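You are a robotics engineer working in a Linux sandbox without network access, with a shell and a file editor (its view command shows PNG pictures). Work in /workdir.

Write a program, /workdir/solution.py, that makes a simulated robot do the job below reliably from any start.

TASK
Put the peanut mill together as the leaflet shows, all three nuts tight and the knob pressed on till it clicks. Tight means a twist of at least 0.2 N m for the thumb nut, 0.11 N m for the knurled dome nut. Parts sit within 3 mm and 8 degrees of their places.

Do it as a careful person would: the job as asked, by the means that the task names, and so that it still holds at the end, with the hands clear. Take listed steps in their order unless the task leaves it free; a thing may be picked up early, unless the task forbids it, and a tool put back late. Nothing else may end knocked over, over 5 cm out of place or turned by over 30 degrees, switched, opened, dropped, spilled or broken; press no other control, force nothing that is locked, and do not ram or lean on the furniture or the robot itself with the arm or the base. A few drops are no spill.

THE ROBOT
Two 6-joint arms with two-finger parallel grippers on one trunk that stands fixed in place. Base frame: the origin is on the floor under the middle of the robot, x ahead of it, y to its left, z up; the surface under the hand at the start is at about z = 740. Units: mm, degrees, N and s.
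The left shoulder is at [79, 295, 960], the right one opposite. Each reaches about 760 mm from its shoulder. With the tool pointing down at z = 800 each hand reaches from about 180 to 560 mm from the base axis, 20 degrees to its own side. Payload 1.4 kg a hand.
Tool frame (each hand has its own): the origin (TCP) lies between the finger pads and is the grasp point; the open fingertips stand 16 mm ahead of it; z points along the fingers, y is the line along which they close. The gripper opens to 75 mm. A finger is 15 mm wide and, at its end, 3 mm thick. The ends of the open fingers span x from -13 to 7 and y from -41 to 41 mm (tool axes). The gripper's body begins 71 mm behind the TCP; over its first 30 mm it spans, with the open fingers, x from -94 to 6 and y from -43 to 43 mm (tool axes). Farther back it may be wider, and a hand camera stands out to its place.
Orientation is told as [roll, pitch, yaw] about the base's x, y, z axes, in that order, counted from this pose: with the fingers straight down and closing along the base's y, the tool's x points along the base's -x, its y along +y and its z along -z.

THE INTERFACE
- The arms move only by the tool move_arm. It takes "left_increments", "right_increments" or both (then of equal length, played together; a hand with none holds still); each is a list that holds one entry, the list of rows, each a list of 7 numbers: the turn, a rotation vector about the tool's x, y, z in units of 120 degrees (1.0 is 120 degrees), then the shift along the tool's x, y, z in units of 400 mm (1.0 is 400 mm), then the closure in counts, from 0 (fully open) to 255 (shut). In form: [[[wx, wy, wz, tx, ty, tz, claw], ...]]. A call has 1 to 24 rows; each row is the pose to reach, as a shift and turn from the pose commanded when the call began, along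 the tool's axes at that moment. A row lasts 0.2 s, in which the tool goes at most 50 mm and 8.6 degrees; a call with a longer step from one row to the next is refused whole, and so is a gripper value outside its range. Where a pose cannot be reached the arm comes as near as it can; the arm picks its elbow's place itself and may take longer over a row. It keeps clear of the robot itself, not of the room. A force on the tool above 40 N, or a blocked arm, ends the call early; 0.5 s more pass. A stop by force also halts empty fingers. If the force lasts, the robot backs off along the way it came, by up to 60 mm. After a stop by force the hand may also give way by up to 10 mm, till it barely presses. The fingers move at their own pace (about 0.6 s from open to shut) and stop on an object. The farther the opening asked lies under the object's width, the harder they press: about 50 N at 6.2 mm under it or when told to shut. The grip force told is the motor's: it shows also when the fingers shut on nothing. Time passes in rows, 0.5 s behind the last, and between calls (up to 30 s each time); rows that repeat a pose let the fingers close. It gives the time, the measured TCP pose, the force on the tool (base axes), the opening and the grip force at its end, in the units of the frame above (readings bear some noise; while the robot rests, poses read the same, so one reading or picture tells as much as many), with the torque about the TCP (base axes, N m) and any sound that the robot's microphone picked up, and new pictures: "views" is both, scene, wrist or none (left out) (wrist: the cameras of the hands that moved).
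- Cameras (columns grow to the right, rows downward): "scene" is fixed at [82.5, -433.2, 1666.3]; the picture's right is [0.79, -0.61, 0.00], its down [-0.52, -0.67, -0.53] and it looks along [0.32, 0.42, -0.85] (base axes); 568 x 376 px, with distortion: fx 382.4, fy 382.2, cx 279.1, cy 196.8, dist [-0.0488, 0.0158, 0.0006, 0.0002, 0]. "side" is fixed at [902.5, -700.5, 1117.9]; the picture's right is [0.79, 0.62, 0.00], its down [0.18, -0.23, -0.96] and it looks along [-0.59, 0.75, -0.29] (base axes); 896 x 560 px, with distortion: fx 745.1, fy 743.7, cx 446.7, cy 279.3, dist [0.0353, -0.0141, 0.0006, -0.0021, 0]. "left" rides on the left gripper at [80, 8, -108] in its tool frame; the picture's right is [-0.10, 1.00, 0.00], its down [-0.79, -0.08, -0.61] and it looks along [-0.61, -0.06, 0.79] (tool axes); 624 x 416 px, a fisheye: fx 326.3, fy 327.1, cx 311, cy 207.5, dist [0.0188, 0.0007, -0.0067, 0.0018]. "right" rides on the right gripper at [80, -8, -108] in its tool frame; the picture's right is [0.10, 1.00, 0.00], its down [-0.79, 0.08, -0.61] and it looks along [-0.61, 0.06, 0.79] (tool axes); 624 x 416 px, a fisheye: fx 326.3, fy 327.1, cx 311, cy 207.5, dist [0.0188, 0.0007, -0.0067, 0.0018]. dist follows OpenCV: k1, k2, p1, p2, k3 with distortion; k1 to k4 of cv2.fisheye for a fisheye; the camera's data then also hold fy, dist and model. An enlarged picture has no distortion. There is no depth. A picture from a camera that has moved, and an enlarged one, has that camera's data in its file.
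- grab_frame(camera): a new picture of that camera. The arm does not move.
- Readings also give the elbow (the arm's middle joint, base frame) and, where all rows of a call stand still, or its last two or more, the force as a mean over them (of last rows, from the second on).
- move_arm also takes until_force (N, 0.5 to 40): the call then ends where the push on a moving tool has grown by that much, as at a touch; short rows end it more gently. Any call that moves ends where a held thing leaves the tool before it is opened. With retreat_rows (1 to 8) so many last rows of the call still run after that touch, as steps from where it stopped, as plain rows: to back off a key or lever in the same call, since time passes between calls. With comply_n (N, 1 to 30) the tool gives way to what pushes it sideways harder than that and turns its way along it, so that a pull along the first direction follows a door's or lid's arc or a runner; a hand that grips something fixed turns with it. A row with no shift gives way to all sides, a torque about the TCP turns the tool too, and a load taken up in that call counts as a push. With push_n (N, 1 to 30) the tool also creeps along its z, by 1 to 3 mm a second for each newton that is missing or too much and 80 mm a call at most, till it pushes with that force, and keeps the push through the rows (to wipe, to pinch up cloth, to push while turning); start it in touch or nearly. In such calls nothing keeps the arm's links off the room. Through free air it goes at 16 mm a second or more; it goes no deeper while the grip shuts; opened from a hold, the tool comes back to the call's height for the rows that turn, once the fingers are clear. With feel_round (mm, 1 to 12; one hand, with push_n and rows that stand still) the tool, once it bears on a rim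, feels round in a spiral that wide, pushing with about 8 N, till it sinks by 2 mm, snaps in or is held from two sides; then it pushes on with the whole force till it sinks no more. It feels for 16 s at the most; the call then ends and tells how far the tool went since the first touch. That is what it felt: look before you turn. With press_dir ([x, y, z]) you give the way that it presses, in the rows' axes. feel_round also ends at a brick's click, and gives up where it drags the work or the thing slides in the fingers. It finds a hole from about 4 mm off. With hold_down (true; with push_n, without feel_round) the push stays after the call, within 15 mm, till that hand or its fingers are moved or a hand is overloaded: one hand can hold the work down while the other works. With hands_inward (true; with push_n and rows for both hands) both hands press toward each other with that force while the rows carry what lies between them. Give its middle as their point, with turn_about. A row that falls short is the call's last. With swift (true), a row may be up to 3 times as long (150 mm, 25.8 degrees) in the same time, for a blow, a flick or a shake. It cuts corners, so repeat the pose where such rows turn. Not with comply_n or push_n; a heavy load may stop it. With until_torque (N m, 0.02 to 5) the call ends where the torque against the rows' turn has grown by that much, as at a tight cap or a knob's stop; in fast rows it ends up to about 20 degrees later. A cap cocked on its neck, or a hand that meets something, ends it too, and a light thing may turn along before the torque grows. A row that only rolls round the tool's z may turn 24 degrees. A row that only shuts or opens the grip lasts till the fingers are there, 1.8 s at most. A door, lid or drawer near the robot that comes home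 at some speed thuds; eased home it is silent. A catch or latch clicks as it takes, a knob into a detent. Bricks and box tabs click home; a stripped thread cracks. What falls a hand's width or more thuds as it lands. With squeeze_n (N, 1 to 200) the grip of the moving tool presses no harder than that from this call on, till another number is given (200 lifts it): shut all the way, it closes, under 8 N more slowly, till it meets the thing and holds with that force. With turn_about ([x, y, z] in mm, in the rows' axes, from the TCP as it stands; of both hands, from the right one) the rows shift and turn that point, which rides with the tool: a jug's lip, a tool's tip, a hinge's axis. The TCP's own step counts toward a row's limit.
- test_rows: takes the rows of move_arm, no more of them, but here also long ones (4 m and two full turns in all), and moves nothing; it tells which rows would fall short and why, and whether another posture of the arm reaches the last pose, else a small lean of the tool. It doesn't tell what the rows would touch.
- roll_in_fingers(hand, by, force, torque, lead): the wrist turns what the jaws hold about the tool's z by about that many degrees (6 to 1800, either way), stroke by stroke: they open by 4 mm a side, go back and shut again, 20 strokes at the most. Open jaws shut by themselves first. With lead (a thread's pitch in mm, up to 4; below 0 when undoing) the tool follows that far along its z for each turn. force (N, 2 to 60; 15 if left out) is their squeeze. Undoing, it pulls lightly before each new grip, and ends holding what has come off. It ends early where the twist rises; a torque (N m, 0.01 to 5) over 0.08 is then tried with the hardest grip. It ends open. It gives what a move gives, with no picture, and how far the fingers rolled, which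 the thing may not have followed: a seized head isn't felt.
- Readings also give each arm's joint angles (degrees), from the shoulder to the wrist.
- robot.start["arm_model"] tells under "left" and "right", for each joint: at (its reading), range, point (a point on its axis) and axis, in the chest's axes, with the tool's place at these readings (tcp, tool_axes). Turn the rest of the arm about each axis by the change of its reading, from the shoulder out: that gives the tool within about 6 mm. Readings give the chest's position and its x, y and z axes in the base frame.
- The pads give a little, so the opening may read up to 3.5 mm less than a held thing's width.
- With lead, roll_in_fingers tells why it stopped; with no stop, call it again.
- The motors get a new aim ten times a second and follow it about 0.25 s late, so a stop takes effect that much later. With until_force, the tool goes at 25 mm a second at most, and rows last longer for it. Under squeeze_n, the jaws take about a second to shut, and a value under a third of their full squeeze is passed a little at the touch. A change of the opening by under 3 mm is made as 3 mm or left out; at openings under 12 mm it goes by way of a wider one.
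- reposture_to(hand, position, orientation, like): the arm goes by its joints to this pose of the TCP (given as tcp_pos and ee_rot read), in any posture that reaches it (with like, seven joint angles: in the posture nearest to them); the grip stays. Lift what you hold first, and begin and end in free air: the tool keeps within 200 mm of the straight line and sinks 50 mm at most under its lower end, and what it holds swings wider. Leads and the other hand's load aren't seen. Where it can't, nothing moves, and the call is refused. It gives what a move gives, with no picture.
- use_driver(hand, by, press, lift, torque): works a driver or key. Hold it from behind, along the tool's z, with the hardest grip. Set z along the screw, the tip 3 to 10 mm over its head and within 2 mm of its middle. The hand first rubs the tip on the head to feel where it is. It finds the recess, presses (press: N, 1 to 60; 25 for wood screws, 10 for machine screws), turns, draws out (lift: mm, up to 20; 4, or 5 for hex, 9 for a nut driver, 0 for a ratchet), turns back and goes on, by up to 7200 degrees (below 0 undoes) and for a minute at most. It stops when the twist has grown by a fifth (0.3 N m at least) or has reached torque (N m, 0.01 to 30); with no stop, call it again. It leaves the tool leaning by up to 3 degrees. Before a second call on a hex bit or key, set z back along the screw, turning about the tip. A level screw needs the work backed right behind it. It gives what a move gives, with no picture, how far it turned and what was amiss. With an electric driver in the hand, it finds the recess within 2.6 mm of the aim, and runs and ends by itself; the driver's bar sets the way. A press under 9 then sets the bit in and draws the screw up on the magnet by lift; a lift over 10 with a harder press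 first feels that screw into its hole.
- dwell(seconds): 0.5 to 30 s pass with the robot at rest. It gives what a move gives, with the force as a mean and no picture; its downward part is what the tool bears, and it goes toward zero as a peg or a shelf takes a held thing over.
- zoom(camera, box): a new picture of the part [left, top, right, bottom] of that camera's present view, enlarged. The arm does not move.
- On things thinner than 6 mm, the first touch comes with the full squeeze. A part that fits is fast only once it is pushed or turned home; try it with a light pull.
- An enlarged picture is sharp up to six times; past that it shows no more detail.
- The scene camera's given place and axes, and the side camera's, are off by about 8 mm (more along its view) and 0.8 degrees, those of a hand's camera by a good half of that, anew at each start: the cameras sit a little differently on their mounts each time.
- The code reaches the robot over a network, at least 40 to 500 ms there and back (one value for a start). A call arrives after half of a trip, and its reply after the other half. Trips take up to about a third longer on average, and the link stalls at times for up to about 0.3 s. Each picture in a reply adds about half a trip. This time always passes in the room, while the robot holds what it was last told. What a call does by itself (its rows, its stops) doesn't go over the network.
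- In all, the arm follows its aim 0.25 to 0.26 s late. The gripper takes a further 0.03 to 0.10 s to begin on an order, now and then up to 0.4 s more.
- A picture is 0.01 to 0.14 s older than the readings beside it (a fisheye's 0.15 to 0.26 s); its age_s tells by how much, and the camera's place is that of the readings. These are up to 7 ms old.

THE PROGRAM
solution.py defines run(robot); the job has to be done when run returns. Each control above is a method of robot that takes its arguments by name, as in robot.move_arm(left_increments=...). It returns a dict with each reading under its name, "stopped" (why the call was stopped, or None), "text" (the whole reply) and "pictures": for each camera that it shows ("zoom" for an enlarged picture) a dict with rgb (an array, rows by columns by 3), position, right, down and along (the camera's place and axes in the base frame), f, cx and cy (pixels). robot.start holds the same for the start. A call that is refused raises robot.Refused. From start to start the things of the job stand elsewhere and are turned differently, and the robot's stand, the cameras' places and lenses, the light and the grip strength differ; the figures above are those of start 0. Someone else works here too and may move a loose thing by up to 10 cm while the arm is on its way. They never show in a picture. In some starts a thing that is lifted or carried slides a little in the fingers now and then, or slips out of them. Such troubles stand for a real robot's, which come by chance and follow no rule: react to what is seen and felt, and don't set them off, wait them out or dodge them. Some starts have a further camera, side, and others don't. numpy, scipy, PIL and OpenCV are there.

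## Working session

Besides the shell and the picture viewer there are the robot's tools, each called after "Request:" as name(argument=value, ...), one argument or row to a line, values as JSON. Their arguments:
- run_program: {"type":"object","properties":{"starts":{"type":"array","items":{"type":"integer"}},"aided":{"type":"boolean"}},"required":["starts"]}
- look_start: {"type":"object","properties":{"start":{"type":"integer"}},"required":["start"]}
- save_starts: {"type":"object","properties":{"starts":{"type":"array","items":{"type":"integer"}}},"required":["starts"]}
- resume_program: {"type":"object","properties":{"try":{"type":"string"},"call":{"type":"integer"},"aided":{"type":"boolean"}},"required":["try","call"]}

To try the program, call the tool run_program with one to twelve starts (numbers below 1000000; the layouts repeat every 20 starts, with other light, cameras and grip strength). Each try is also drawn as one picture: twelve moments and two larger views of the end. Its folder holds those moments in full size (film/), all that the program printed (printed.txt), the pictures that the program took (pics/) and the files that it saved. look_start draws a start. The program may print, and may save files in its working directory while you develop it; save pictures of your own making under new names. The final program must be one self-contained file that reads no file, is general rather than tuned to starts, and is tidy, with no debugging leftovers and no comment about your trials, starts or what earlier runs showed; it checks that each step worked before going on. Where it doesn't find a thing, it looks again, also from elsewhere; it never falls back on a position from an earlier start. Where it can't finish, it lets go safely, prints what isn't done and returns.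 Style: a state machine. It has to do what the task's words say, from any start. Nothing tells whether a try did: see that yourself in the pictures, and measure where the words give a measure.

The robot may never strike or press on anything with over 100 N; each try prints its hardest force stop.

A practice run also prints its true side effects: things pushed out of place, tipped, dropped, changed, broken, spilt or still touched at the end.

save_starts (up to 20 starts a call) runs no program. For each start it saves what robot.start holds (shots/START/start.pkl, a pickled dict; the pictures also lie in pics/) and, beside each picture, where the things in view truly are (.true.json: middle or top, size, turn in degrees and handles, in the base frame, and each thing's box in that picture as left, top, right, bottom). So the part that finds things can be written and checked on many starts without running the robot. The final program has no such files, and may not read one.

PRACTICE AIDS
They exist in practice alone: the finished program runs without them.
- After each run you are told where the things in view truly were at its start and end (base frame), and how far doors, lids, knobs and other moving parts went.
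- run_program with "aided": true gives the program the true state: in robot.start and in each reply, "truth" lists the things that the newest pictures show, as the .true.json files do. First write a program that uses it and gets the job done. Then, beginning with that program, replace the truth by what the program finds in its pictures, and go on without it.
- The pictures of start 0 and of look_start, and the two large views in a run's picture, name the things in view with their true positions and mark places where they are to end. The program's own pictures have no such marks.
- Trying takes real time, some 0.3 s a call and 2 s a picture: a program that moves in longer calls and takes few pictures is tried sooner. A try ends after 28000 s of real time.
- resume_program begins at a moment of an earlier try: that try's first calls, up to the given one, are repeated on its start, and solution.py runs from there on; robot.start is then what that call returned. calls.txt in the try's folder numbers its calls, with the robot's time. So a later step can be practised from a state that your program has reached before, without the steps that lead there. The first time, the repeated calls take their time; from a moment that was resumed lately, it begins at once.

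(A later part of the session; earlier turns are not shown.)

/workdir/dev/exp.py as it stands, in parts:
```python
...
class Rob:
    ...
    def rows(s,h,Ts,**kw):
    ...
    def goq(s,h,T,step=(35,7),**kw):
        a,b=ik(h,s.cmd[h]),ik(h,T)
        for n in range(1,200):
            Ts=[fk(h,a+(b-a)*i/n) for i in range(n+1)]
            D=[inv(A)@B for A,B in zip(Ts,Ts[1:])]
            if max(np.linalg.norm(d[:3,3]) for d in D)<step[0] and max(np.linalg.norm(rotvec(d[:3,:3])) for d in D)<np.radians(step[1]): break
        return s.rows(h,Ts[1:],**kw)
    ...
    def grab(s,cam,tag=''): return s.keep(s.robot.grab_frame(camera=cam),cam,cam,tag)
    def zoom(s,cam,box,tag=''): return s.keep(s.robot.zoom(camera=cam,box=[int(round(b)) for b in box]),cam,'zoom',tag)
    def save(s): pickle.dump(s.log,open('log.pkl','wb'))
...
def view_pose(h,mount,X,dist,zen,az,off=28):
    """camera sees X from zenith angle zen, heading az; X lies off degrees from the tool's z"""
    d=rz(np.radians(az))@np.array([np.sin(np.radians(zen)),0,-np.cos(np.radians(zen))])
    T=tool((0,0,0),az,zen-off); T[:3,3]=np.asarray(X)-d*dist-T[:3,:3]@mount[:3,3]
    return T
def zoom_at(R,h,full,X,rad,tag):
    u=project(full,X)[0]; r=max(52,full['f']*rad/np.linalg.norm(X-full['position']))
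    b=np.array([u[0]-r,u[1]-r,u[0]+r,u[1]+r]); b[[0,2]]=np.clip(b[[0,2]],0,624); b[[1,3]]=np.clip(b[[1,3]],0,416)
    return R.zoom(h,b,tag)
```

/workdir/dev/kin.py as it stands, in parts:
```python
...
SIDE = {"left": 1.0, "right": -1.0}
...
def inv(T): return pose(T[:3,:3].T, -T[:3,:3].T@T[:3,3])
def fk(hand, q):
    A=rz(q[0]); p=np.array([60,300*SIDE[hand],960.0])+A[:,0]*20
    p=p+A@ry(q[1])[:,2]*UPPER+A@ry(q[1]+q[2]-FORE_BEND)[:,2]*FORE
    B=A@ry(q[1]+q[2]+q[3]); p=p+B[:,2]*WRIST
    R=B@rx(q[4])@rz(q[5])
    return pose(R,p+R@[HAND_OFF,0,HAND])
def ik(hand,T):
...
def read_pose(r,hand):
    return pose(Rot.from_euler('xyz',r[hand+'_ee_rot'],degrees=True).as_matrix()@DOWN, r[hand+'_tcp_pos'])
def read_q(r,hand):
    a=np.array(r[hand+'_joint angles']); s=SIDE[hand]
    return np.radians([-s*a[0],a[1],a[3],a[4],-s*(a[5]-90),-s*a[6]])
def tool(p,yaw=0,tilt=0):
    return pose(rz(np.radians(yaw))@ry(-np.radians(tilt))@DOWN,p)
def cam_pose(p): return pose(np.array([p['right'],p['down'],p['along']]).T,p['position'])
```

Request:
run_program(
  starts=[13],
  aided=true,
)

```text
start 13: the program ran to its end; ended at 277 s after 214 calls; force stops 0; side effects: none; picture: runs/005_start13/film.png
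truly, at the start (base frame, mm): mill stand middle [427.0, -1.0, 798.0], turned -16.0 degrees; catch cup middle [395.0, 497.0, 767.0], turned 24.0 degrees; mill deck middle [564.0, 280.0, 761.0], turned -101.0 degrees; burr ring middle [389.0, 317.0, 759.0], turned -111.0 degrees; burr shaft middle [477.0, 324.0, 809.0], turned -89.0 degrees; feed auger middle [357.0, 189.0, 750.0], turned 1.0 degrees; seal ring middle [371.0, 389.0, 760.0], turned -89.0 degrees; mill hopper middle [557.0, -275.0, 774.0], turned -90.0 degrees; hopper lid middle [451.0, -167.0, 761.0], turned 176.0 degrees; crank spacer middle [355.0, -255.0, 760.0], turned -90.0 degrees; mill crank middle [528.0, -413.0, 751.0], turned 28.0 degrees; thumb nut middle [308.0, 295.0, 751.0], turned 20.0 degrees; thumb nut middle [327.0, -205.0, 756.0], turned 87.0 degrees; knurled dome nut middle [429.0, -424.0, 749.0], turned -77.0 degrees; crank knob middle [447.0, -314.0, 768.0], turned 123.0 degrees; crank board middle [460.0, -275.0, 749.0], turned -90.0 degrees
truly, at the end (base frame, mm): mill stand middle [427.0, -1.0, 798.0], turned -16.0 degrees; catch cup middle [395.0, 497.0, 767.0], turned 24.0 degrees; mill deck middle [564.0, 280.0, 761.0], turned -101.0 degrees; burr ring middle [389.0, 317.0, 759.0], turned -111.0 degrees; burr shaft middle [477.0, 324.0, 809.0], turned -89.0 degrees; feed auger middle [357.0, 189.0, 750.0], turned 1.0 degrees; seal ring middle [371.0, 389.0, 760.0], turned -89.0 degrees; mill hopper middle [557.0, -275.0, 774.0], turned -90.0 degrees; hopper lid middle [451.0, -167.0, 761.0], turned 176.0 degrees; crank spacer middle [355.0, -255.0, 760.0], turned -90.0 degrees; mill crank middle [528.0, -413.0, 751.0], turned 28.0 degrees; thumb nut middle [308.0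, 295.0, 751.0], turned 20.0 degrees; thumb nut middle [327.0, -205.0, 756.0], turned 87.0 degrees; knurled dome nut middle [429.0, -424.0, 749.0], turned -77.0 degrees; crank knob middle [447.0, -314.0, 768.0], turned 123.0 degrees; crank board middle [460.0, -275.0, 749.0], turned -90.0 degrees
no view mill stand 12 0
no view catch cup 12 0
no view mill deck 12 0
no view burr shaft 12 0
no view thumb nut 58 0
no view mill stand 12 0
no view mill hopper 12 0
no view hopper lid 12 0
no view mill crank 12 0
no view knurled dome nut 12 0
no view crank knob 12 0
373.9944932460785
```

```bash
cd /workdir; cat > dev/mont.py <<'E'
import cv2,numpy as np
def mont(ims,cols,size,out='/workdir/m.png',labels=None):
    T=[]
    for i,im in enumerate(ims):
        s=min(size[0]/im.shape[1],size[1]/im.shape[0]); a=cv2.resize(im,None,fx=s,fy=s,interpolation=cv2.INTER_AREA if s<1 else cv2.INTER_CUBIC)
        c=np.zeros((size[1],size[0],3),np.uint8); a=a[:size[1],:size[0]]; c[:a.shape[0],:a.shape[1]]=a
        if labels: cv2.putText(c,str(labels[i]),(3,14),0,0.5,(255,255,0),1,cv2.LINE_AA)
        T.append(c)
    while len(T)%cols: T.append(np.zeros_like(T[0]))
    cv2.imwrite(out,np.vstack([np.hstack(T[i:i+cols]) for i in range(0,len(T),cols)])[:,:,::-1])
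E
python3 -c "
import sys; sys.path.insert(0,'dev')
from mont import *; import pickle
L=pickle.load(open('runs/005_start13/log.pkl','rb'))
Z=[(i,p) for i,p in enumerate(L) if p['kind']=='pic' and 'dist' not in p]
print(len(Z))
mont([p['rgb'] for i,p in Z[:27]],7,(280,280),'m.png',[f'{i} '+p['tag'] for i,p in Z[:27]])
mont([p['rgb'] for i,p in Z[27:]],7,(280,280),'m2.png',[f'{i} '+p['tag'] for i,p in Z[27:]])
"
```

```text
53
```

View /workdir/m.png

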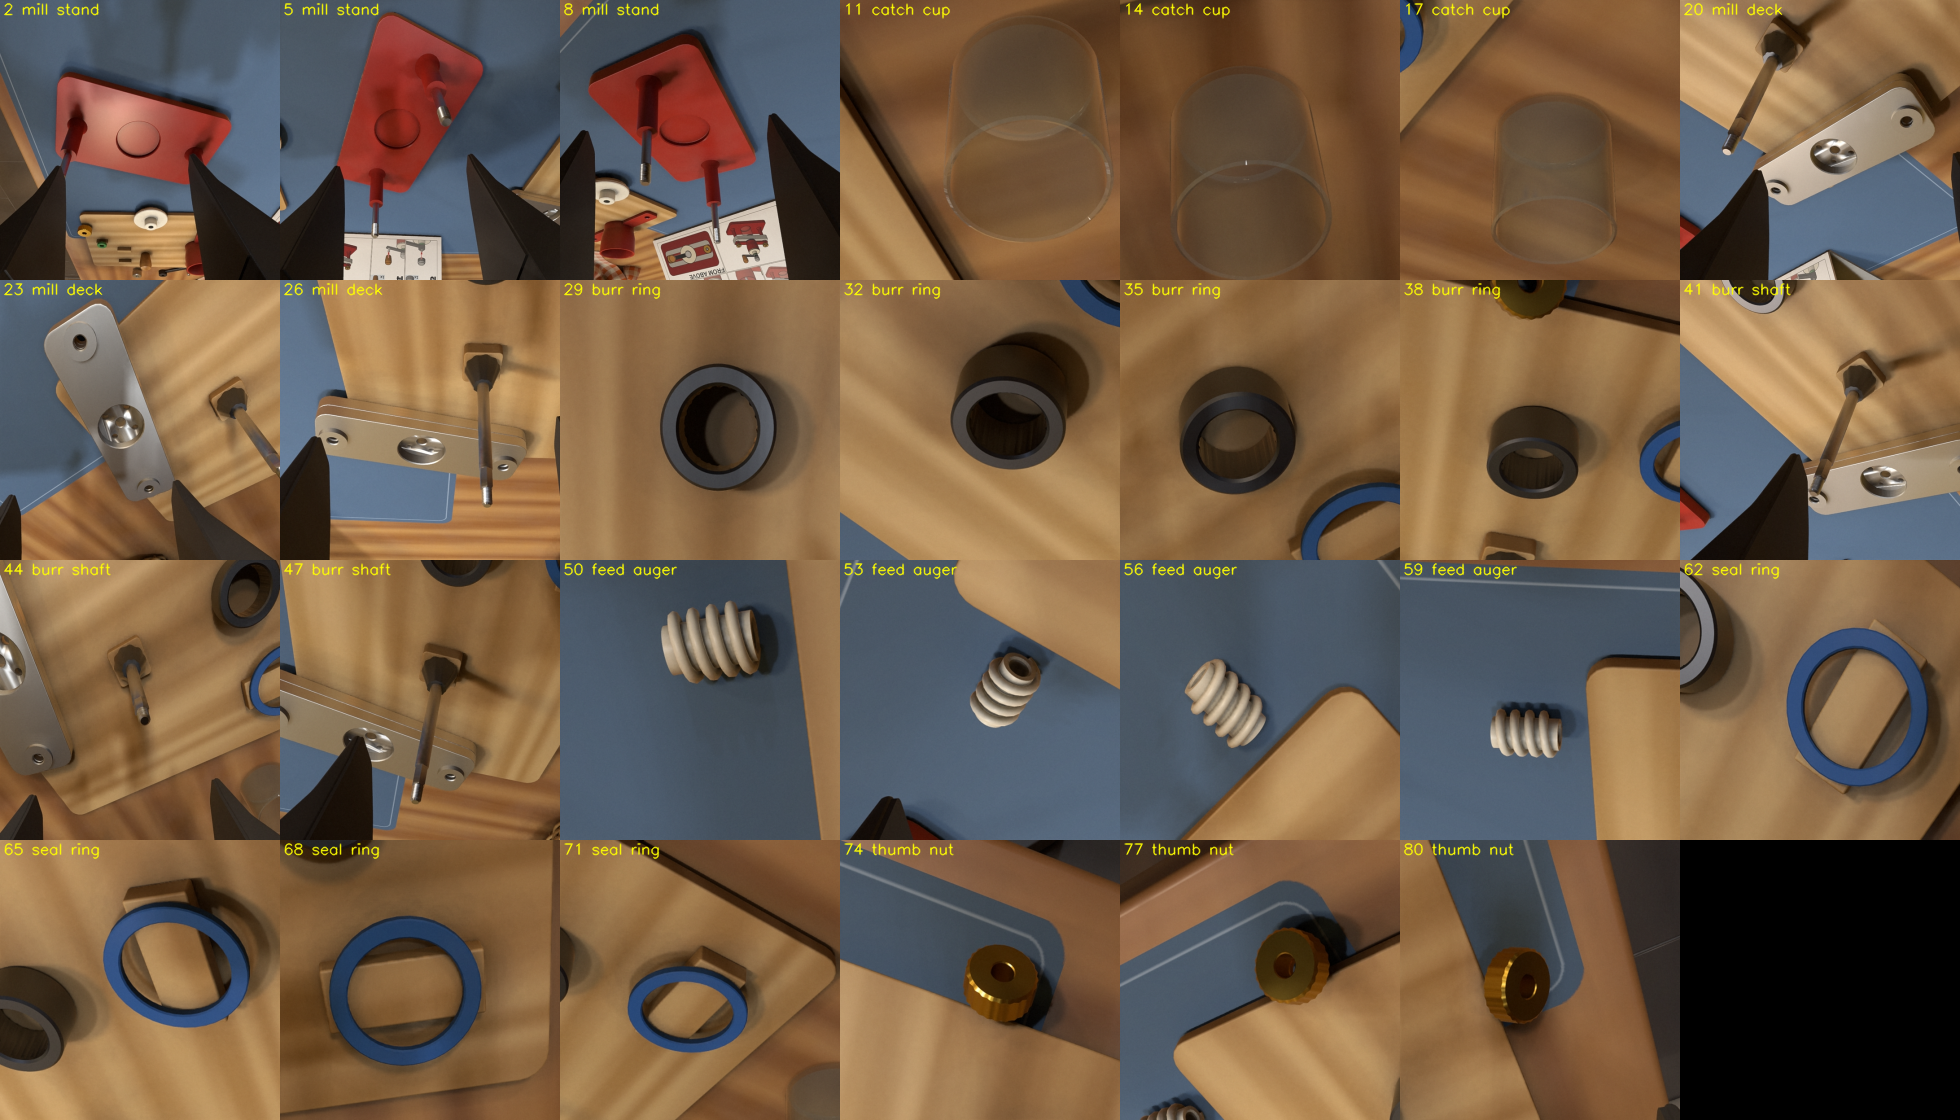

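View /workdir/m2.png

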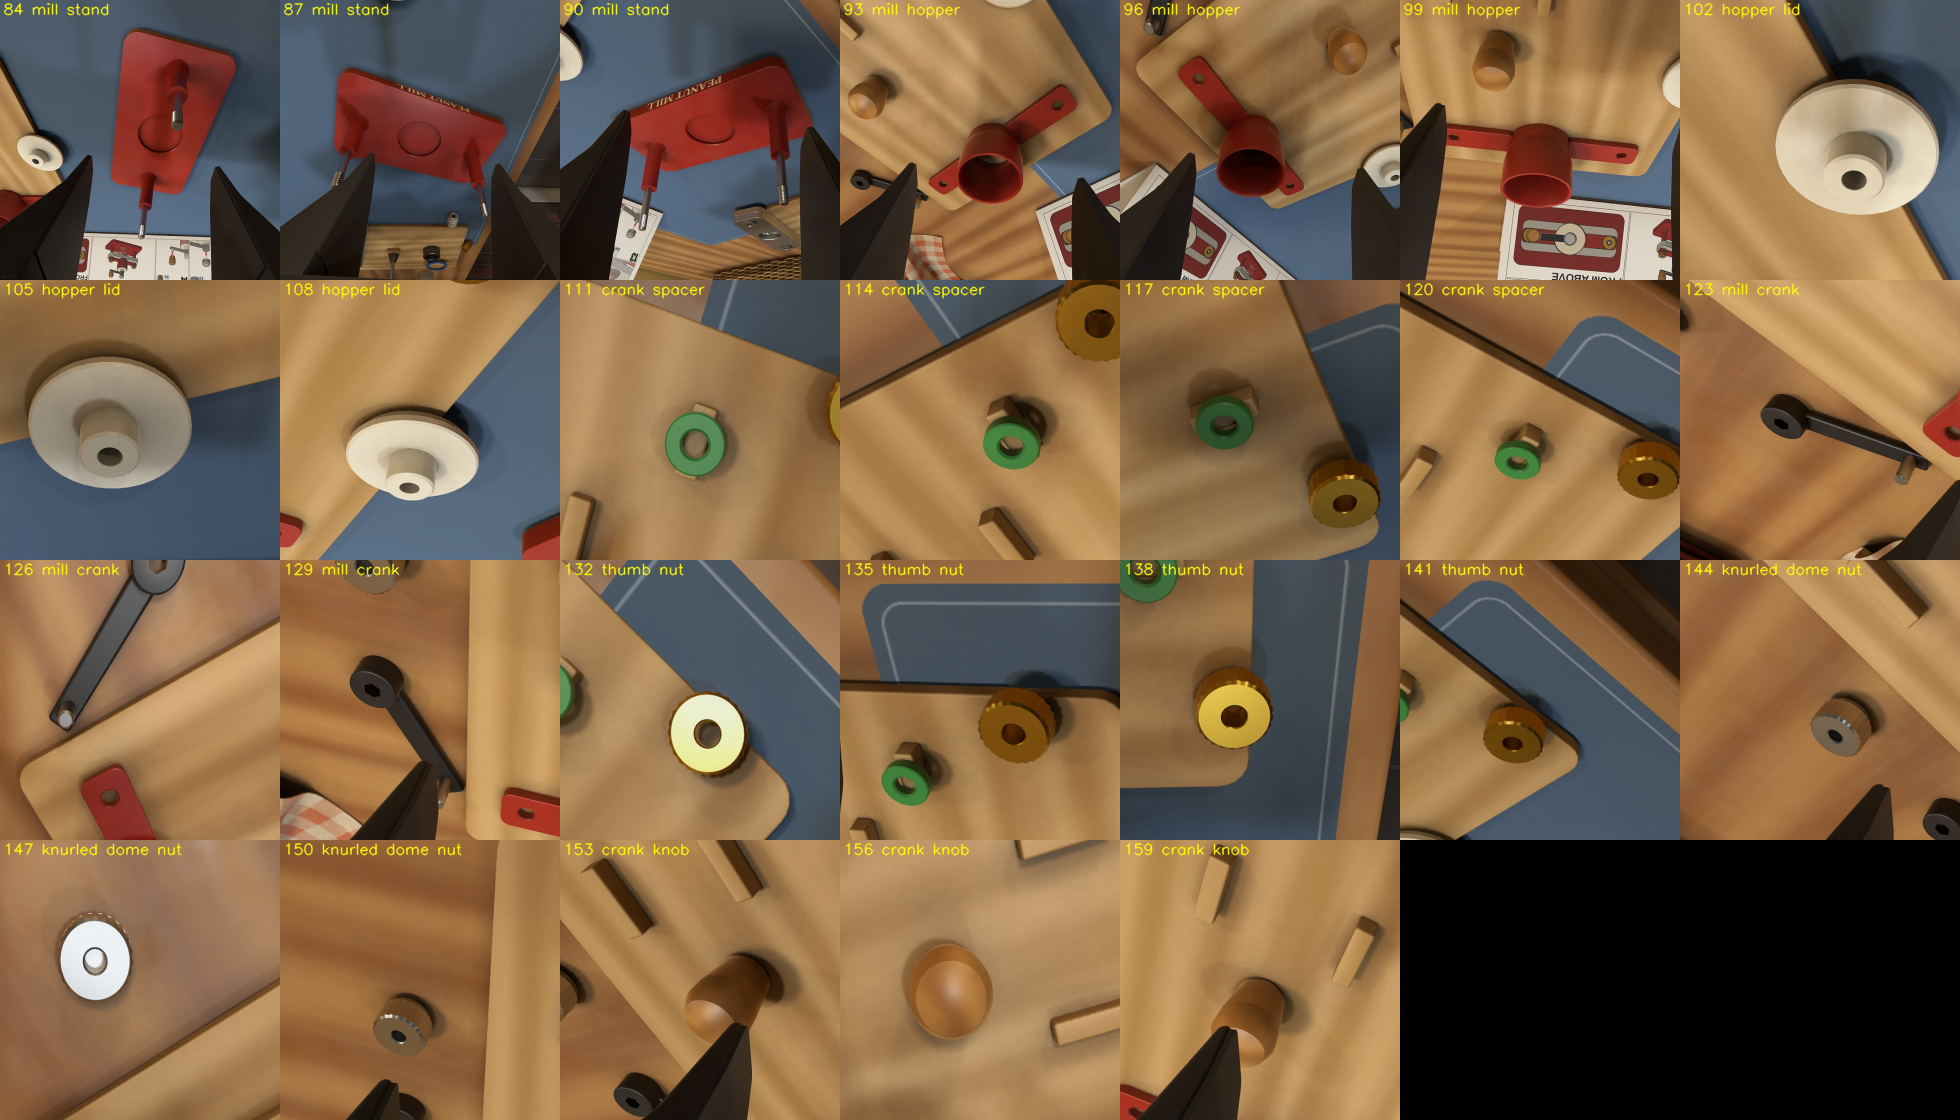

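```bash
cd /workdir; python3 -c "
import sys; sys.path.insert(0,'dev')
from exp import *
L=pickle.load(open('runs/005_start13/log.pkl','rb'))
prev={}
for i,e in enumerate(L[:84]):
    if e['kind']=='move':
        h=e['hand']; qc=ik(h,e['cmd']); q=read_q(e['r'],h)
        d=np.degrees(qc-prev.get(h,qc)); prev[h]=qc
        q2=read_q(L[i+1]['r'],h)
        m=inv(read_pose(L[i+1]['r'],h))@cam_pose(L[i+1]) if L[i+1]['kind']=='pic' else np.eye(4)
        print(np.degrees(q).round().astype(int),d.round().astype(int),np.degrees(q2-qc).round(1),np.abs(np.degrees(q2-q)).max().round(1),e['r'][h+'_contact_force'],m[:3,3].round(1))
"
```

```text
[-34  35  74  64   9  54] [0 0 0 0 0 0] [ 0.1 -0.3  0.1 -0.2 -0.4 -0.2] 0.1 [-5.3, 3.9, -0.6] [  80.     7.4 -109.3]
[-46  39  68  66 -10 -55] [ -11    4   -6    3  -20 -110] [ 0.1 -0.5  0.4 -0.2  0.1  0.3] 0.1 [-1.7, 2.2, -0.8] [  80.2    8.4 -109.2]
[-41   0 123  34  -1  -2] [  5 -40  56 -33   9  54] [-0.3  0.5 -0.6  0.6 -0.5 -0.3] 0.1 [2.2, -2.6, 0.3] [  80.     8.  -109.4]
[ 40  13 105  55  10  59] [ 82  14 -18  22  11  61] [-0.1 -0.3  0.2 -0.3 -0.2 -0.1] 0.1 [-1.4, -2.4, 0.0] [  80.4    8.4 -109.3]
[ 19  16 101  56 -10 -61] [ -21    3   -4    1  -21 -120] [ 0.1 -0.4  0.3 -0.3  0.2  0.3] 0.1 [-1.6, -0.4, -0.2] [  79.4    8.6 -109.2]
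[ 26 -28 140  46  -3 -11] [  8 -52  45 -12   9  58] [-1.3  7.2 -6.3  1.4 -1.3 -7.8] 0.0 [1.4, -0.1, 0.5] [  79.4    8.8 -109.2]
[11 48 50 76 12 56] [-21  74 -78  22  11  61] [  4.8   9.6 -18.    9.4   2.1  -2.1] 0.1 [9.9, 2.2, 1.9] [  80.2    7.7 -109.5]
[ -5  56  34  81  -7 -59] [ -17    4   -7    3  -20 -116] [  6.1  13.4 -27.6  11.    2.9  -0.5] 0.0 [0.5, 0.5, 0.1] [  79.4    8.8 -109. ]
[  0  -1 120  38   1  -4] [  7 -50  68 -36  10  57] [ 4.5  6.7 -9.6  3.5  1.4 -2.6] 0.1 [4.4, -0.5, 1.6] [  79.8    8.4 -109.2]
[ 7 40 65 84  3 -2] [  6  40 -50  42   1   1] [  4.8   7.4 -14.6   7.8   2.4  -1. ] 0.3 [-5.9, -1.8, -1.6] [  80.4    8.5 -108.8]
[ 19   7 111  58  12  59] [ 15 -32  40 -22  11  64] [ 2.7  5.7 -8.2  3.6  1.7 -4.2] 0.1 [1.7, 0.6, 0.8] [  80.3    7.8 -109.3]
[ -6  10 106  60  -8 -65] [ -28    3   -3    0  -22 -127] [  6.    6.2 -10.3   4.9   2.9  -0.3] 0.1 [-1.5, 0.4, -0.1] [  79.5    8.7 -109.3]
[ -2 -38 139  60  -3 -19] [  8 -63  35   9   8  58] [  2.1  20.7 -12.6  -3.4  -0.1 -13.4] 0.0 [1.3, -0.8, 1.1] [  79.9    8.6 -109.4]
[17 36 70 70 13 49] [ 12  81 -60  -5  12  60] [  8.8  12.6 -21.   11.4   3.2  -5.9] 0.1 [4.6, 0.5, 1.3] [  80.2    7.6 -109.4]
[  8  42  60  76  -6 -60] [ -12    3   -5    2  -20 -110] [ 10.8  15.3 -26.9  15.6   4.6  -4. ] 0.1 [2.6, 0.0, 0.8] [  79.5    8.6 -109.3]
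[  9   3 115  43   1  -9] [  5 -36  44 -26   9  54] [  8.   12.5 -16.3   8.1   1.7  -7.6] 0.1 [4.6, 0.4, 0.6] [  79.9    8.3 -109.5]
[-7 42 58 85  6 -2] [-23  39 -47  40   1   1] [ 14.4  13.  -26.6  10.6   5.3  -1.1] 0.1 [-10.0, 1.3, -3.2] [  80.6    8.2 -109.2]
[  7   7 108  61  16  60] [ 18 -33  38 -18  11  67] [ 10.6  10.  -14.    4.6   4.4  -5.9] 0.1 [2.3, 0.4, 0.3] [  80.5    7.7 -109.2]
[-22  10 101  63  -6 -67] [ -35    3   -3    0  -22 -134] [ 16.9   9.7 -17.9   6.8   5.6   0.5] 0.1 [-1.2, 1.4, -0.3] [  79.5    8.6 -109.1]
[-16 -41 139  60   0 -19] [  9 -65  34  13   7  59] [ 13.9  24.5 -13.5  -8.9   3.6 -10.5] 0.0 [0.8, -1.6, 0.2] [  79.9    8.4 -109.3]
[28 43 63 85  6 -9] [ 44  97 -71   6   4   7] [ 13.4  11.9 -18.8   9.8   5.7  -7.6] 0.1 [-5.5, -4.3, -2.6] [  80.5    8.6 -109.2]
[ 37   7 111  61  12  49] [ 15 -32  39 -21  11  64] [  7.6   7.1  -9.5   6.7   1.8 -14.5] 0.1 [4.4, 1.7, 1.4] [  80.4    8.  -109.3]
[ 14  16  98  67  -5 -74] [ -29    3   -3    0  -22 -128] [ 13.1  12.9 -19.   12.4   5.6  -9.1] 0.1 [-6.1, -0.5, -1.2] [  79.2    8.5 -109.2]
[  3 -38 138  64  -7 -35] [  8 -63  34  10   8  58] [ -5.9  21.7 -13.3  -0.9  -4.2 -28.2] 0.3 [2.5, -1.4, 2.2] [  79.6    8.7 -109.1]
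[11 28 85 78  7 -8] [-11  76 -45   1   3   5] [ 14.1  12.7 -20.8  12.    6.9  -7. ] 0.1 [-5.2, -0.7, -1.3] [  80.7    8.6 -108.9]
[ 25  -7 123  63  15  53] [ 22 -33  29  -8  11  72] [  5.3   9.6 -12.    5.    3.1 -17.2] 0.1 [3.7, 0.4, 1.4] [  80.5    7.7 -109.2]
[ -7   2 111  66  -4 -77] [ -43    4   -3   -1  -23 -142] [ 16.8  15.1 -21.    9.    7.2  -5.3] 0.1 [-3.8, 1.0, -1.3] [  79.3    8.7 -109.2]
[ -6  20  73  86   5 -35] [ -2  19 -37  22  11  47] [ 19.6  14.6 -21.9   7.3   5.1  -9.8] 0.1 [-6.8, 0.0, -4.0] [0. 0. 0.]
[46 39 69 66 10 56] [0 0 0 0 0 0] [ 0.1  0.3  0.3 -0.1 -0.1 -0.5] 0.1 [-3.5, -4.2, -1.3] [  79.4   -7.8 -107.2]
```

```bash
cd /workdir; python3 -c "
import sys; sys.path.insert(0,'dev')
from exp import *
L=pickle.load(open('runs/005_start13/log.pkl','rb'))
print([l for l in L[15]['r']['text'].split('\n') if not l.startswith(('left_','right_','chest'))], L[15]['cmd'][:3,3])
"
cat > solution.py <<'E'
import sys; sys.path.insert(0,'/workdir/dev')
from exp import *
def extra(r): return [l for l in r['text'].split('\n') if not l.startswith(('left_','right_','chest'))]
def run(robot):
    R=Rob(robot); t0=time.time()
    mount={h:inv(read_pose(R.r,h))@cam_pose(R.r['pictures'][h]) for h in SIDE}
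    print(robot.test_rows(left_increments=[[[0,0,0,0,0,0.05,0],[0,0,0,-2,0,0,0]]])['text'])
    h='right'
    R.goq(h,view_pose(h,mount[h],[780,0,880],400,75,10,28))
    f=R.grab(h,'leaf')
    for u in (200,312,424):
        for v in (60,160,260): R.zoom(h,[u-62,v-58,u+62,v+58],'leaf')
    T=tool((480,0,900),35,35); R.goq(h,T); q=ik(h,T)
    t1=time.time()
    for d in [0.2]*8+[-0.2]*16+[0.2]*8+[1,-1,1,-1,2,-2,4,-4,0.5,0.5,0.5,0.5,-0.5,-0.5,-0.5,-0.5]:
        q=q+np.radians(d)*np.array([1,1,-1,1,1,1]); R.rows(h,[fk(h,q)])
    print('stairs',time.time()-t1)
    R.goq(h,view_pose(h,mount[h],[400,50,1000],330,88,90,28))
    R.goq('left',tool((400,50,950),0,0))
    for claw in (0,128,255):
        R.claw['left']=claw; R.rows('left',[R.cmd['left']]*3); print(R.r['left_opening'],R.r['left_grasp_force'])
        f=R.grab(h,'grip'); zoom_at(R,h,f,np.array([400,50,1000]),130,'grip'); zoom_at(R,h,f,np.array([410,50,970]),55,'grip')
        R.grab('left','own'); R.zoom('left',[200,100,424,324],'own')
    R.save(); print(time.time()-t0)
E
```

```text
['time_s: 30.1', "left hand out of reach, approached as far as the arm can: row 8 (row 8: the arm would meet the robot's body; short by 21.0 mm and 7.0 degrees)", "left joints allow a turn about the tool's z of: [0.0, -120.0]"] [215.86 381.96 906.37]
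```

Request:
run_program(
  starts=[13],
)

```text
start 13: the program ran to its end; ended at 76 s after 81 calls; force stops 0; side effects: none; picture: runs/006_start13/film.png
truly, at the start (base frame, mm): mill stand middle [427.0, -1.0, 798.0], turned -16.0 degrees; catch cup middle [395.0, 497.0, 767.0], turned 24.0 degrees; mill deck middle [564.0, 280.0, 761.0], turned -101.0 degrees; burr ring middle [389.0, 317.0, 759.0], turned -111.0 degrees; burr shaft middle [477.0, 324.0, 809.0], turned -89.0 degrees; feed auger middle [357.0, 189.0, 750.0], turned 1.0 degrees; seal ring middle [371.0, 389.0, 760.0], turned -89.0 degrees; mill hopper middle [557.0, -275.0, 774.0], turned -90.0 degrees; hopper lid middle [451.0, -167.0, 761.0], turned 176.0 degrees; crank spacer middle [355.0, -255.0, 760.0], turned -90.0 degrees; mill crank middle [528.0, -413.0, 751.0], turned 28.0 degrees; thumb nut middle [308.0, 295.0, 751.0], turned 20.0 degrees; thumb nut middle [327.0, -205.0, 756.0], turned 87.0 degrees; knurled dome nut middle [429.0, -424.0, 749.0], turned -77.0 degrees; crank knob middle [447.0, -314.0, 768.0], turned 123.0 degrees; crank board middle [460.0, -275.0, 749.0], turned -90.0 degrees
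truly, at the end (base frame, mm): mill stand middle [427.0, -1.0, 798.0], turned -16.0 degrees; catch cup middle [395.0, 497.0, 767.0], turned 24.0 degrees; mill deck middle [564.0, 280.0, 761.0], turned -101.0 degrees; burr ring middle [389.0, 317.0, 759.0], turned -111.0 degrees; burr shaft middle [477.0, 324.0, 809.0], turned -89.0 degrees; feed auger middle [357.0, 189.0, 750.0], turned 1.0 degrees; seal ring middle [371.0, 389.0, 760.0], turned -89.0 degrees; mill hopper middle [557.0, -275.0, 774.0], turned -90.0 degrees; hopper lid middle [451.0, -167.0, 761.0], turned 176.0 degrees; crank spacer middle [355.0, -255.0, 760.0], turned -90.0 degrees; mill crank middle [528.0, -413.0, 751.0], turned 28.0 degrees; thumb nut middle [308.0, 295.0, 751.0], turned 20.0 degrees; thumb nut middle [327.0, -205.0, 756.0], turned 87.0 degrees; knurled dome nut middle [429.0, -424.0, 749.0], turned -77.0 degrees; crank knob middle [447.0, -314.0, 768.0], turned 123.0 degrees; crank board middle [460.0, -275.0, 749.0], turned -90.0 degrees
left hand would fall short: row 2 (row 2: joint 4 at its end (1 is at the shoulder); short by 656.0 mm and 0.0 degrees; no clear posture reaches the last pose from here)
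stairs 48.097254037857056
75.0 0.0
37.0 0.1
0.0 44.7
101.75791358947754
```

```bash
cd /workdir; python3 -c "
import sys; sys.path.insert(0,'dev')
from exp import *; from mont import *
L=pickle.load(open('runs/006_start13/log.pkl','rb'))
M=[e for e in L if e['kind']=='move']
q0=ik('right',M[1]['cmd'])
for e in M[1:50]:
    h='right';qc=ik(h,e['cmd']); q=read_q(e['r'],h); s=np.array([1,1,-1,1,1,1])
    print(round(np.degrees(qc-q0)[0],1),(np.degrees(q-q0)*s).round(1),(read_pose(e['r'],h)-e['cmd'])[:3,3].round(1),e['r'][h+'_contact_force'])
P=[p for p in L if p['kind']=='pic']
mont([p['rgb'][::-1,::-1] for p in P if p['tag']=='leaf'][1:],3,(624,590),'m.png')
mont([p['rgb'] for p in P if p['tag']!='leaf'],5,(390,390),'m2.png')
"
```

```text
0.0 [-0.1  0.3  0.  -0.4  0.3  0. ] [ 1.9 -1.2 -2.1] [5.1, 4.5, 0.7]
0.2 [ 0.1  0.4 -0.3 -0.4  0.4  0.1] [ 0.7 -1.1 -2.9] [1.5, 1.8, 0.8]
0.4 [0.5 0.7 0.1 0.1 0.8 0.2] [-0.5 -1.1 -3.9] [-3.1, -2.2, 0.2]
0.6 [0.6 0.7 0.1 0.1 0.8 0.3] [-0.3 -1.2 -2.9] [-0.8, -1.3, 0.4]
0.8 [0.7 0.7 0.1 0.1 0.8 0.4] [-0.1 -1.3 -1.6] [-0.6, -0.8, 0.6]
1.0 [0.9 1.2 0.6 0.6 1.1 0.8] [ 0.1 -1.5 -3.2] [-1.0, -0.9, 0.2]
1.2 [1.2 1.2 0.6 0.7 1.5 0.9] [-0.3 -1.1 -2.4] [-0.5, -1.4, -0.7]
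1.4 [1.4 1.4 0.7 0.7 1.6 1. ] [-0.2 -0.9 -2.3] [5.2, 2.7, 0.8]
1.6 [1.6 1.8 1.4 1.4 1.9 1.6] [-0.3 -1.1 -2.8] [2.7, 1.5, 1.3]
1.4 [1.5 1.8 1.3 1.4 1.8 1.5] [-0.2 -1.  -3.5] [-1.2, 0.0, -1.3]
1.2 [1.3 1.8 1.3 1.3 1.6 1.1] [-0.6 -0.5 -4.3] [1.1, 0.8, 0.2]
1.0 [1.2 1.8 1.3 1.3 1.6 1. ] [-0.7 -0.1 -5.3] [-0.4, 0.7, -0.4]
0.8 [1.1 1.5 0.3 0.3 1.6 1. ] [-1.4 -0.2 -8.1] [1.5, 2.7, 0.2]
0.6 [0.7 1.4 0.3 0.4 0.9 0.5] [-0.9 -0.9 -8.3] [-3.8, -1.8, -1.7]
0.4 [0.7 1.2 0.2 0.1 0.9 0.5] [-1.4  0.7 -7.7] [6.8, 4.3, -0.8]
0.2 [0.5 1.2 0.2 0.2 0.8 0.3] [-1.3 -0.1 -8.6] [2.8, 2.3, -0.6]
0.0 [ 0.2  1.   0.  -0.2  0.4 -0.2] [-0.6  0.  -8. ] [2.7, 2.4, -1.2]
-0.2 [ 0.1  0.8  0.  -0.2  0.4 -0.3] [-0.6  0.2 -7.9] [1.6, 1.7, -0.3]
-0.4 [-0.1  0.3 -0.8 -0.7  0.4 -0.3] [-1.3 -0.4 -7.4] [2.0, 1.4, -0.6]
-0.6 [-0.2  0.3 -0.8 -0.7  0.3 -0.4] [-1.7  0.1 -8.4] [-4.8, -2.5, -0.9]
-0.8 [-0.4 -0.  -1.  -1.1 -0.  -0.9] [-1.5  0.2 -8. ] [1.6, 1.6, 0.6]
-1.0 [-0.6 -0.  -1.1 -1.  -0.1 -1.1] [-1.5 -0.3 -9.2] [-4.3, -1.8, -1.4]
-1.2 [-1.  -0.5 -1.8 -1.8 -0.5 -1.1] [-1.  -0.8 -8.2] [4.0, 2.4, 0.0]
-1.4 [-1.1 -0.6 -1.8 -1.8 -0.6 -1.2] [-1.3 -0.4 -8.6] [2.1, 1.5, -1.2]
-1.6 [-1.4 -0.8 -1.9 -1.9 -0.9 -1.7] [-0.8 -0.5 -8. ] [1.7, 1.2, -0.2]
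-1.4 [-1.2 -0.7 -1.8 -1.7 -0.9 -1.7] [-1.4 -0.7 -7.9] [-5.8, -4.3, -2.2]
-1.2 [-1.1 -0.7 -1.8 -1.7 -0.9 -1.6] [-1.2 -0.7 -6.8] [0.2, 0.1, 0.2]
-1.0 [-1.1 -0.7 -1.7 -1.5 -0.7 -1.3] [-0.4 -2.2 -5.9] [-6.5, -4.4, -1.1]
-0.8 [-0.8 -0.7 -1.6 -1.5 -0.6 -1.2] [-0.4 -1.7 -4.4] [-0.6, -0.3, 1.0]
-0.6 [-0.6 -0.3 -0.9 -0.7 -0.2 -0.7] [-0.8 -1.7 -4. ] [-2.0, -2.0, -0.7]
-0.4 [-0.4 -0.3 -0.9 -0.8 -0.2 -0.6] [-0.4 -1.5 -3. ] [-0.7, -1.3, 0.9]
-0.2 [-0.2 -0.2 -1.  -0.9  0.2 -0.6] [-0.3 -1.7 -3.5] [-5.4, -4.3, -0.9]
0.0 [-0.   0.2 -0.5 -0.2  0.2 -0.5] [-0.7 -2.  -4.3] [-4.6, -3.4, -1.3]
1.0 [1.  1.1 0.3 0.3 1.1 0.8] [-0.3 -1.3 -3.8] [-4.2, -3.3, -0.8]
0.0 [ 0.2  0.7 -0.6 -0.6  0.4 -0.1] [-1.8 -0.1 -8.4] [5.0, 5.2, -0.4]
1.0 [1.  0.9 0.2 0.3 1.4 0.6] [-0.3 -1.6 -2.4] [-1.7, -3.0, -0.1]
0.0 [ 0.3  0.7 -0.1 -0.2  0.4  0. ] [-1.4  1.1 -6.6] [-1.6, 0.2, -1.0]
2.0 [1.9 2.1 1.6 1.7 2.1 1.8] [ 0.  -2.  -2.8] [-4.6, -4.6, -0.8]
0.0 [ 0.3  0.9 -0.4 -0.2  0.6 -0.1] [-2.1 -0.8 -9.3] [5.0, 5.2, -0.7]
4.0 [4.2 3.9 3.2 3.4 4.2 3.8] [-1.6  0.1 -2.2] [-6.7, -6.2, -0.4]
0.0 [ 0.3  1.1 -0.2 -0.1  0.8 -0.2] [ -1.8  -0.5 -10.2] [-1.6, -1.2, -0.8]
0.5 [0.5 1.  0.1 0.3 0.9 0.2] [-0.7 -2.2 -5.8] [-1.5, -1.6, 0.8]
1.0 [1.2 1.3 0.7 0.7 1.6 0.8] [-0.4 -0.8 -4. ] [-5.8, -5.7, -0.7]
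1.5 [1.5 1.7 1.  1.1 1.7 1. ] [-0.2 -1.7 -3.5] [-3.0, -2.4, 0.0]
2.0 [1.9 2.2 1.5 1.6 2.1 1.7] [-0.3 -1.8 -3.7] [-0.7, -1.1, -0.4]
1.5 [1.7 2.1 1.5 1.6 2.  1.5] [-1.1 -0.7 -5.3] [-0.5, -0.2, -0.1]
1.0 [1.3 1.8 0.6 0.6 1.6 0.9] [-1.6 -0.5 -8.5] [-2.3, -1.0, -1.2]
0.5 [0.7 1.5 0.4 0.5 0.9 0.3] [-1.4 -1.  -9. ] [4.7, 5.1, 0.9]
0.0 [0.4 1.1 0.  0.1 0.9 0.1] [-1.4 -0.2 -8.7] [1.9, 0.6, -0.4]
```

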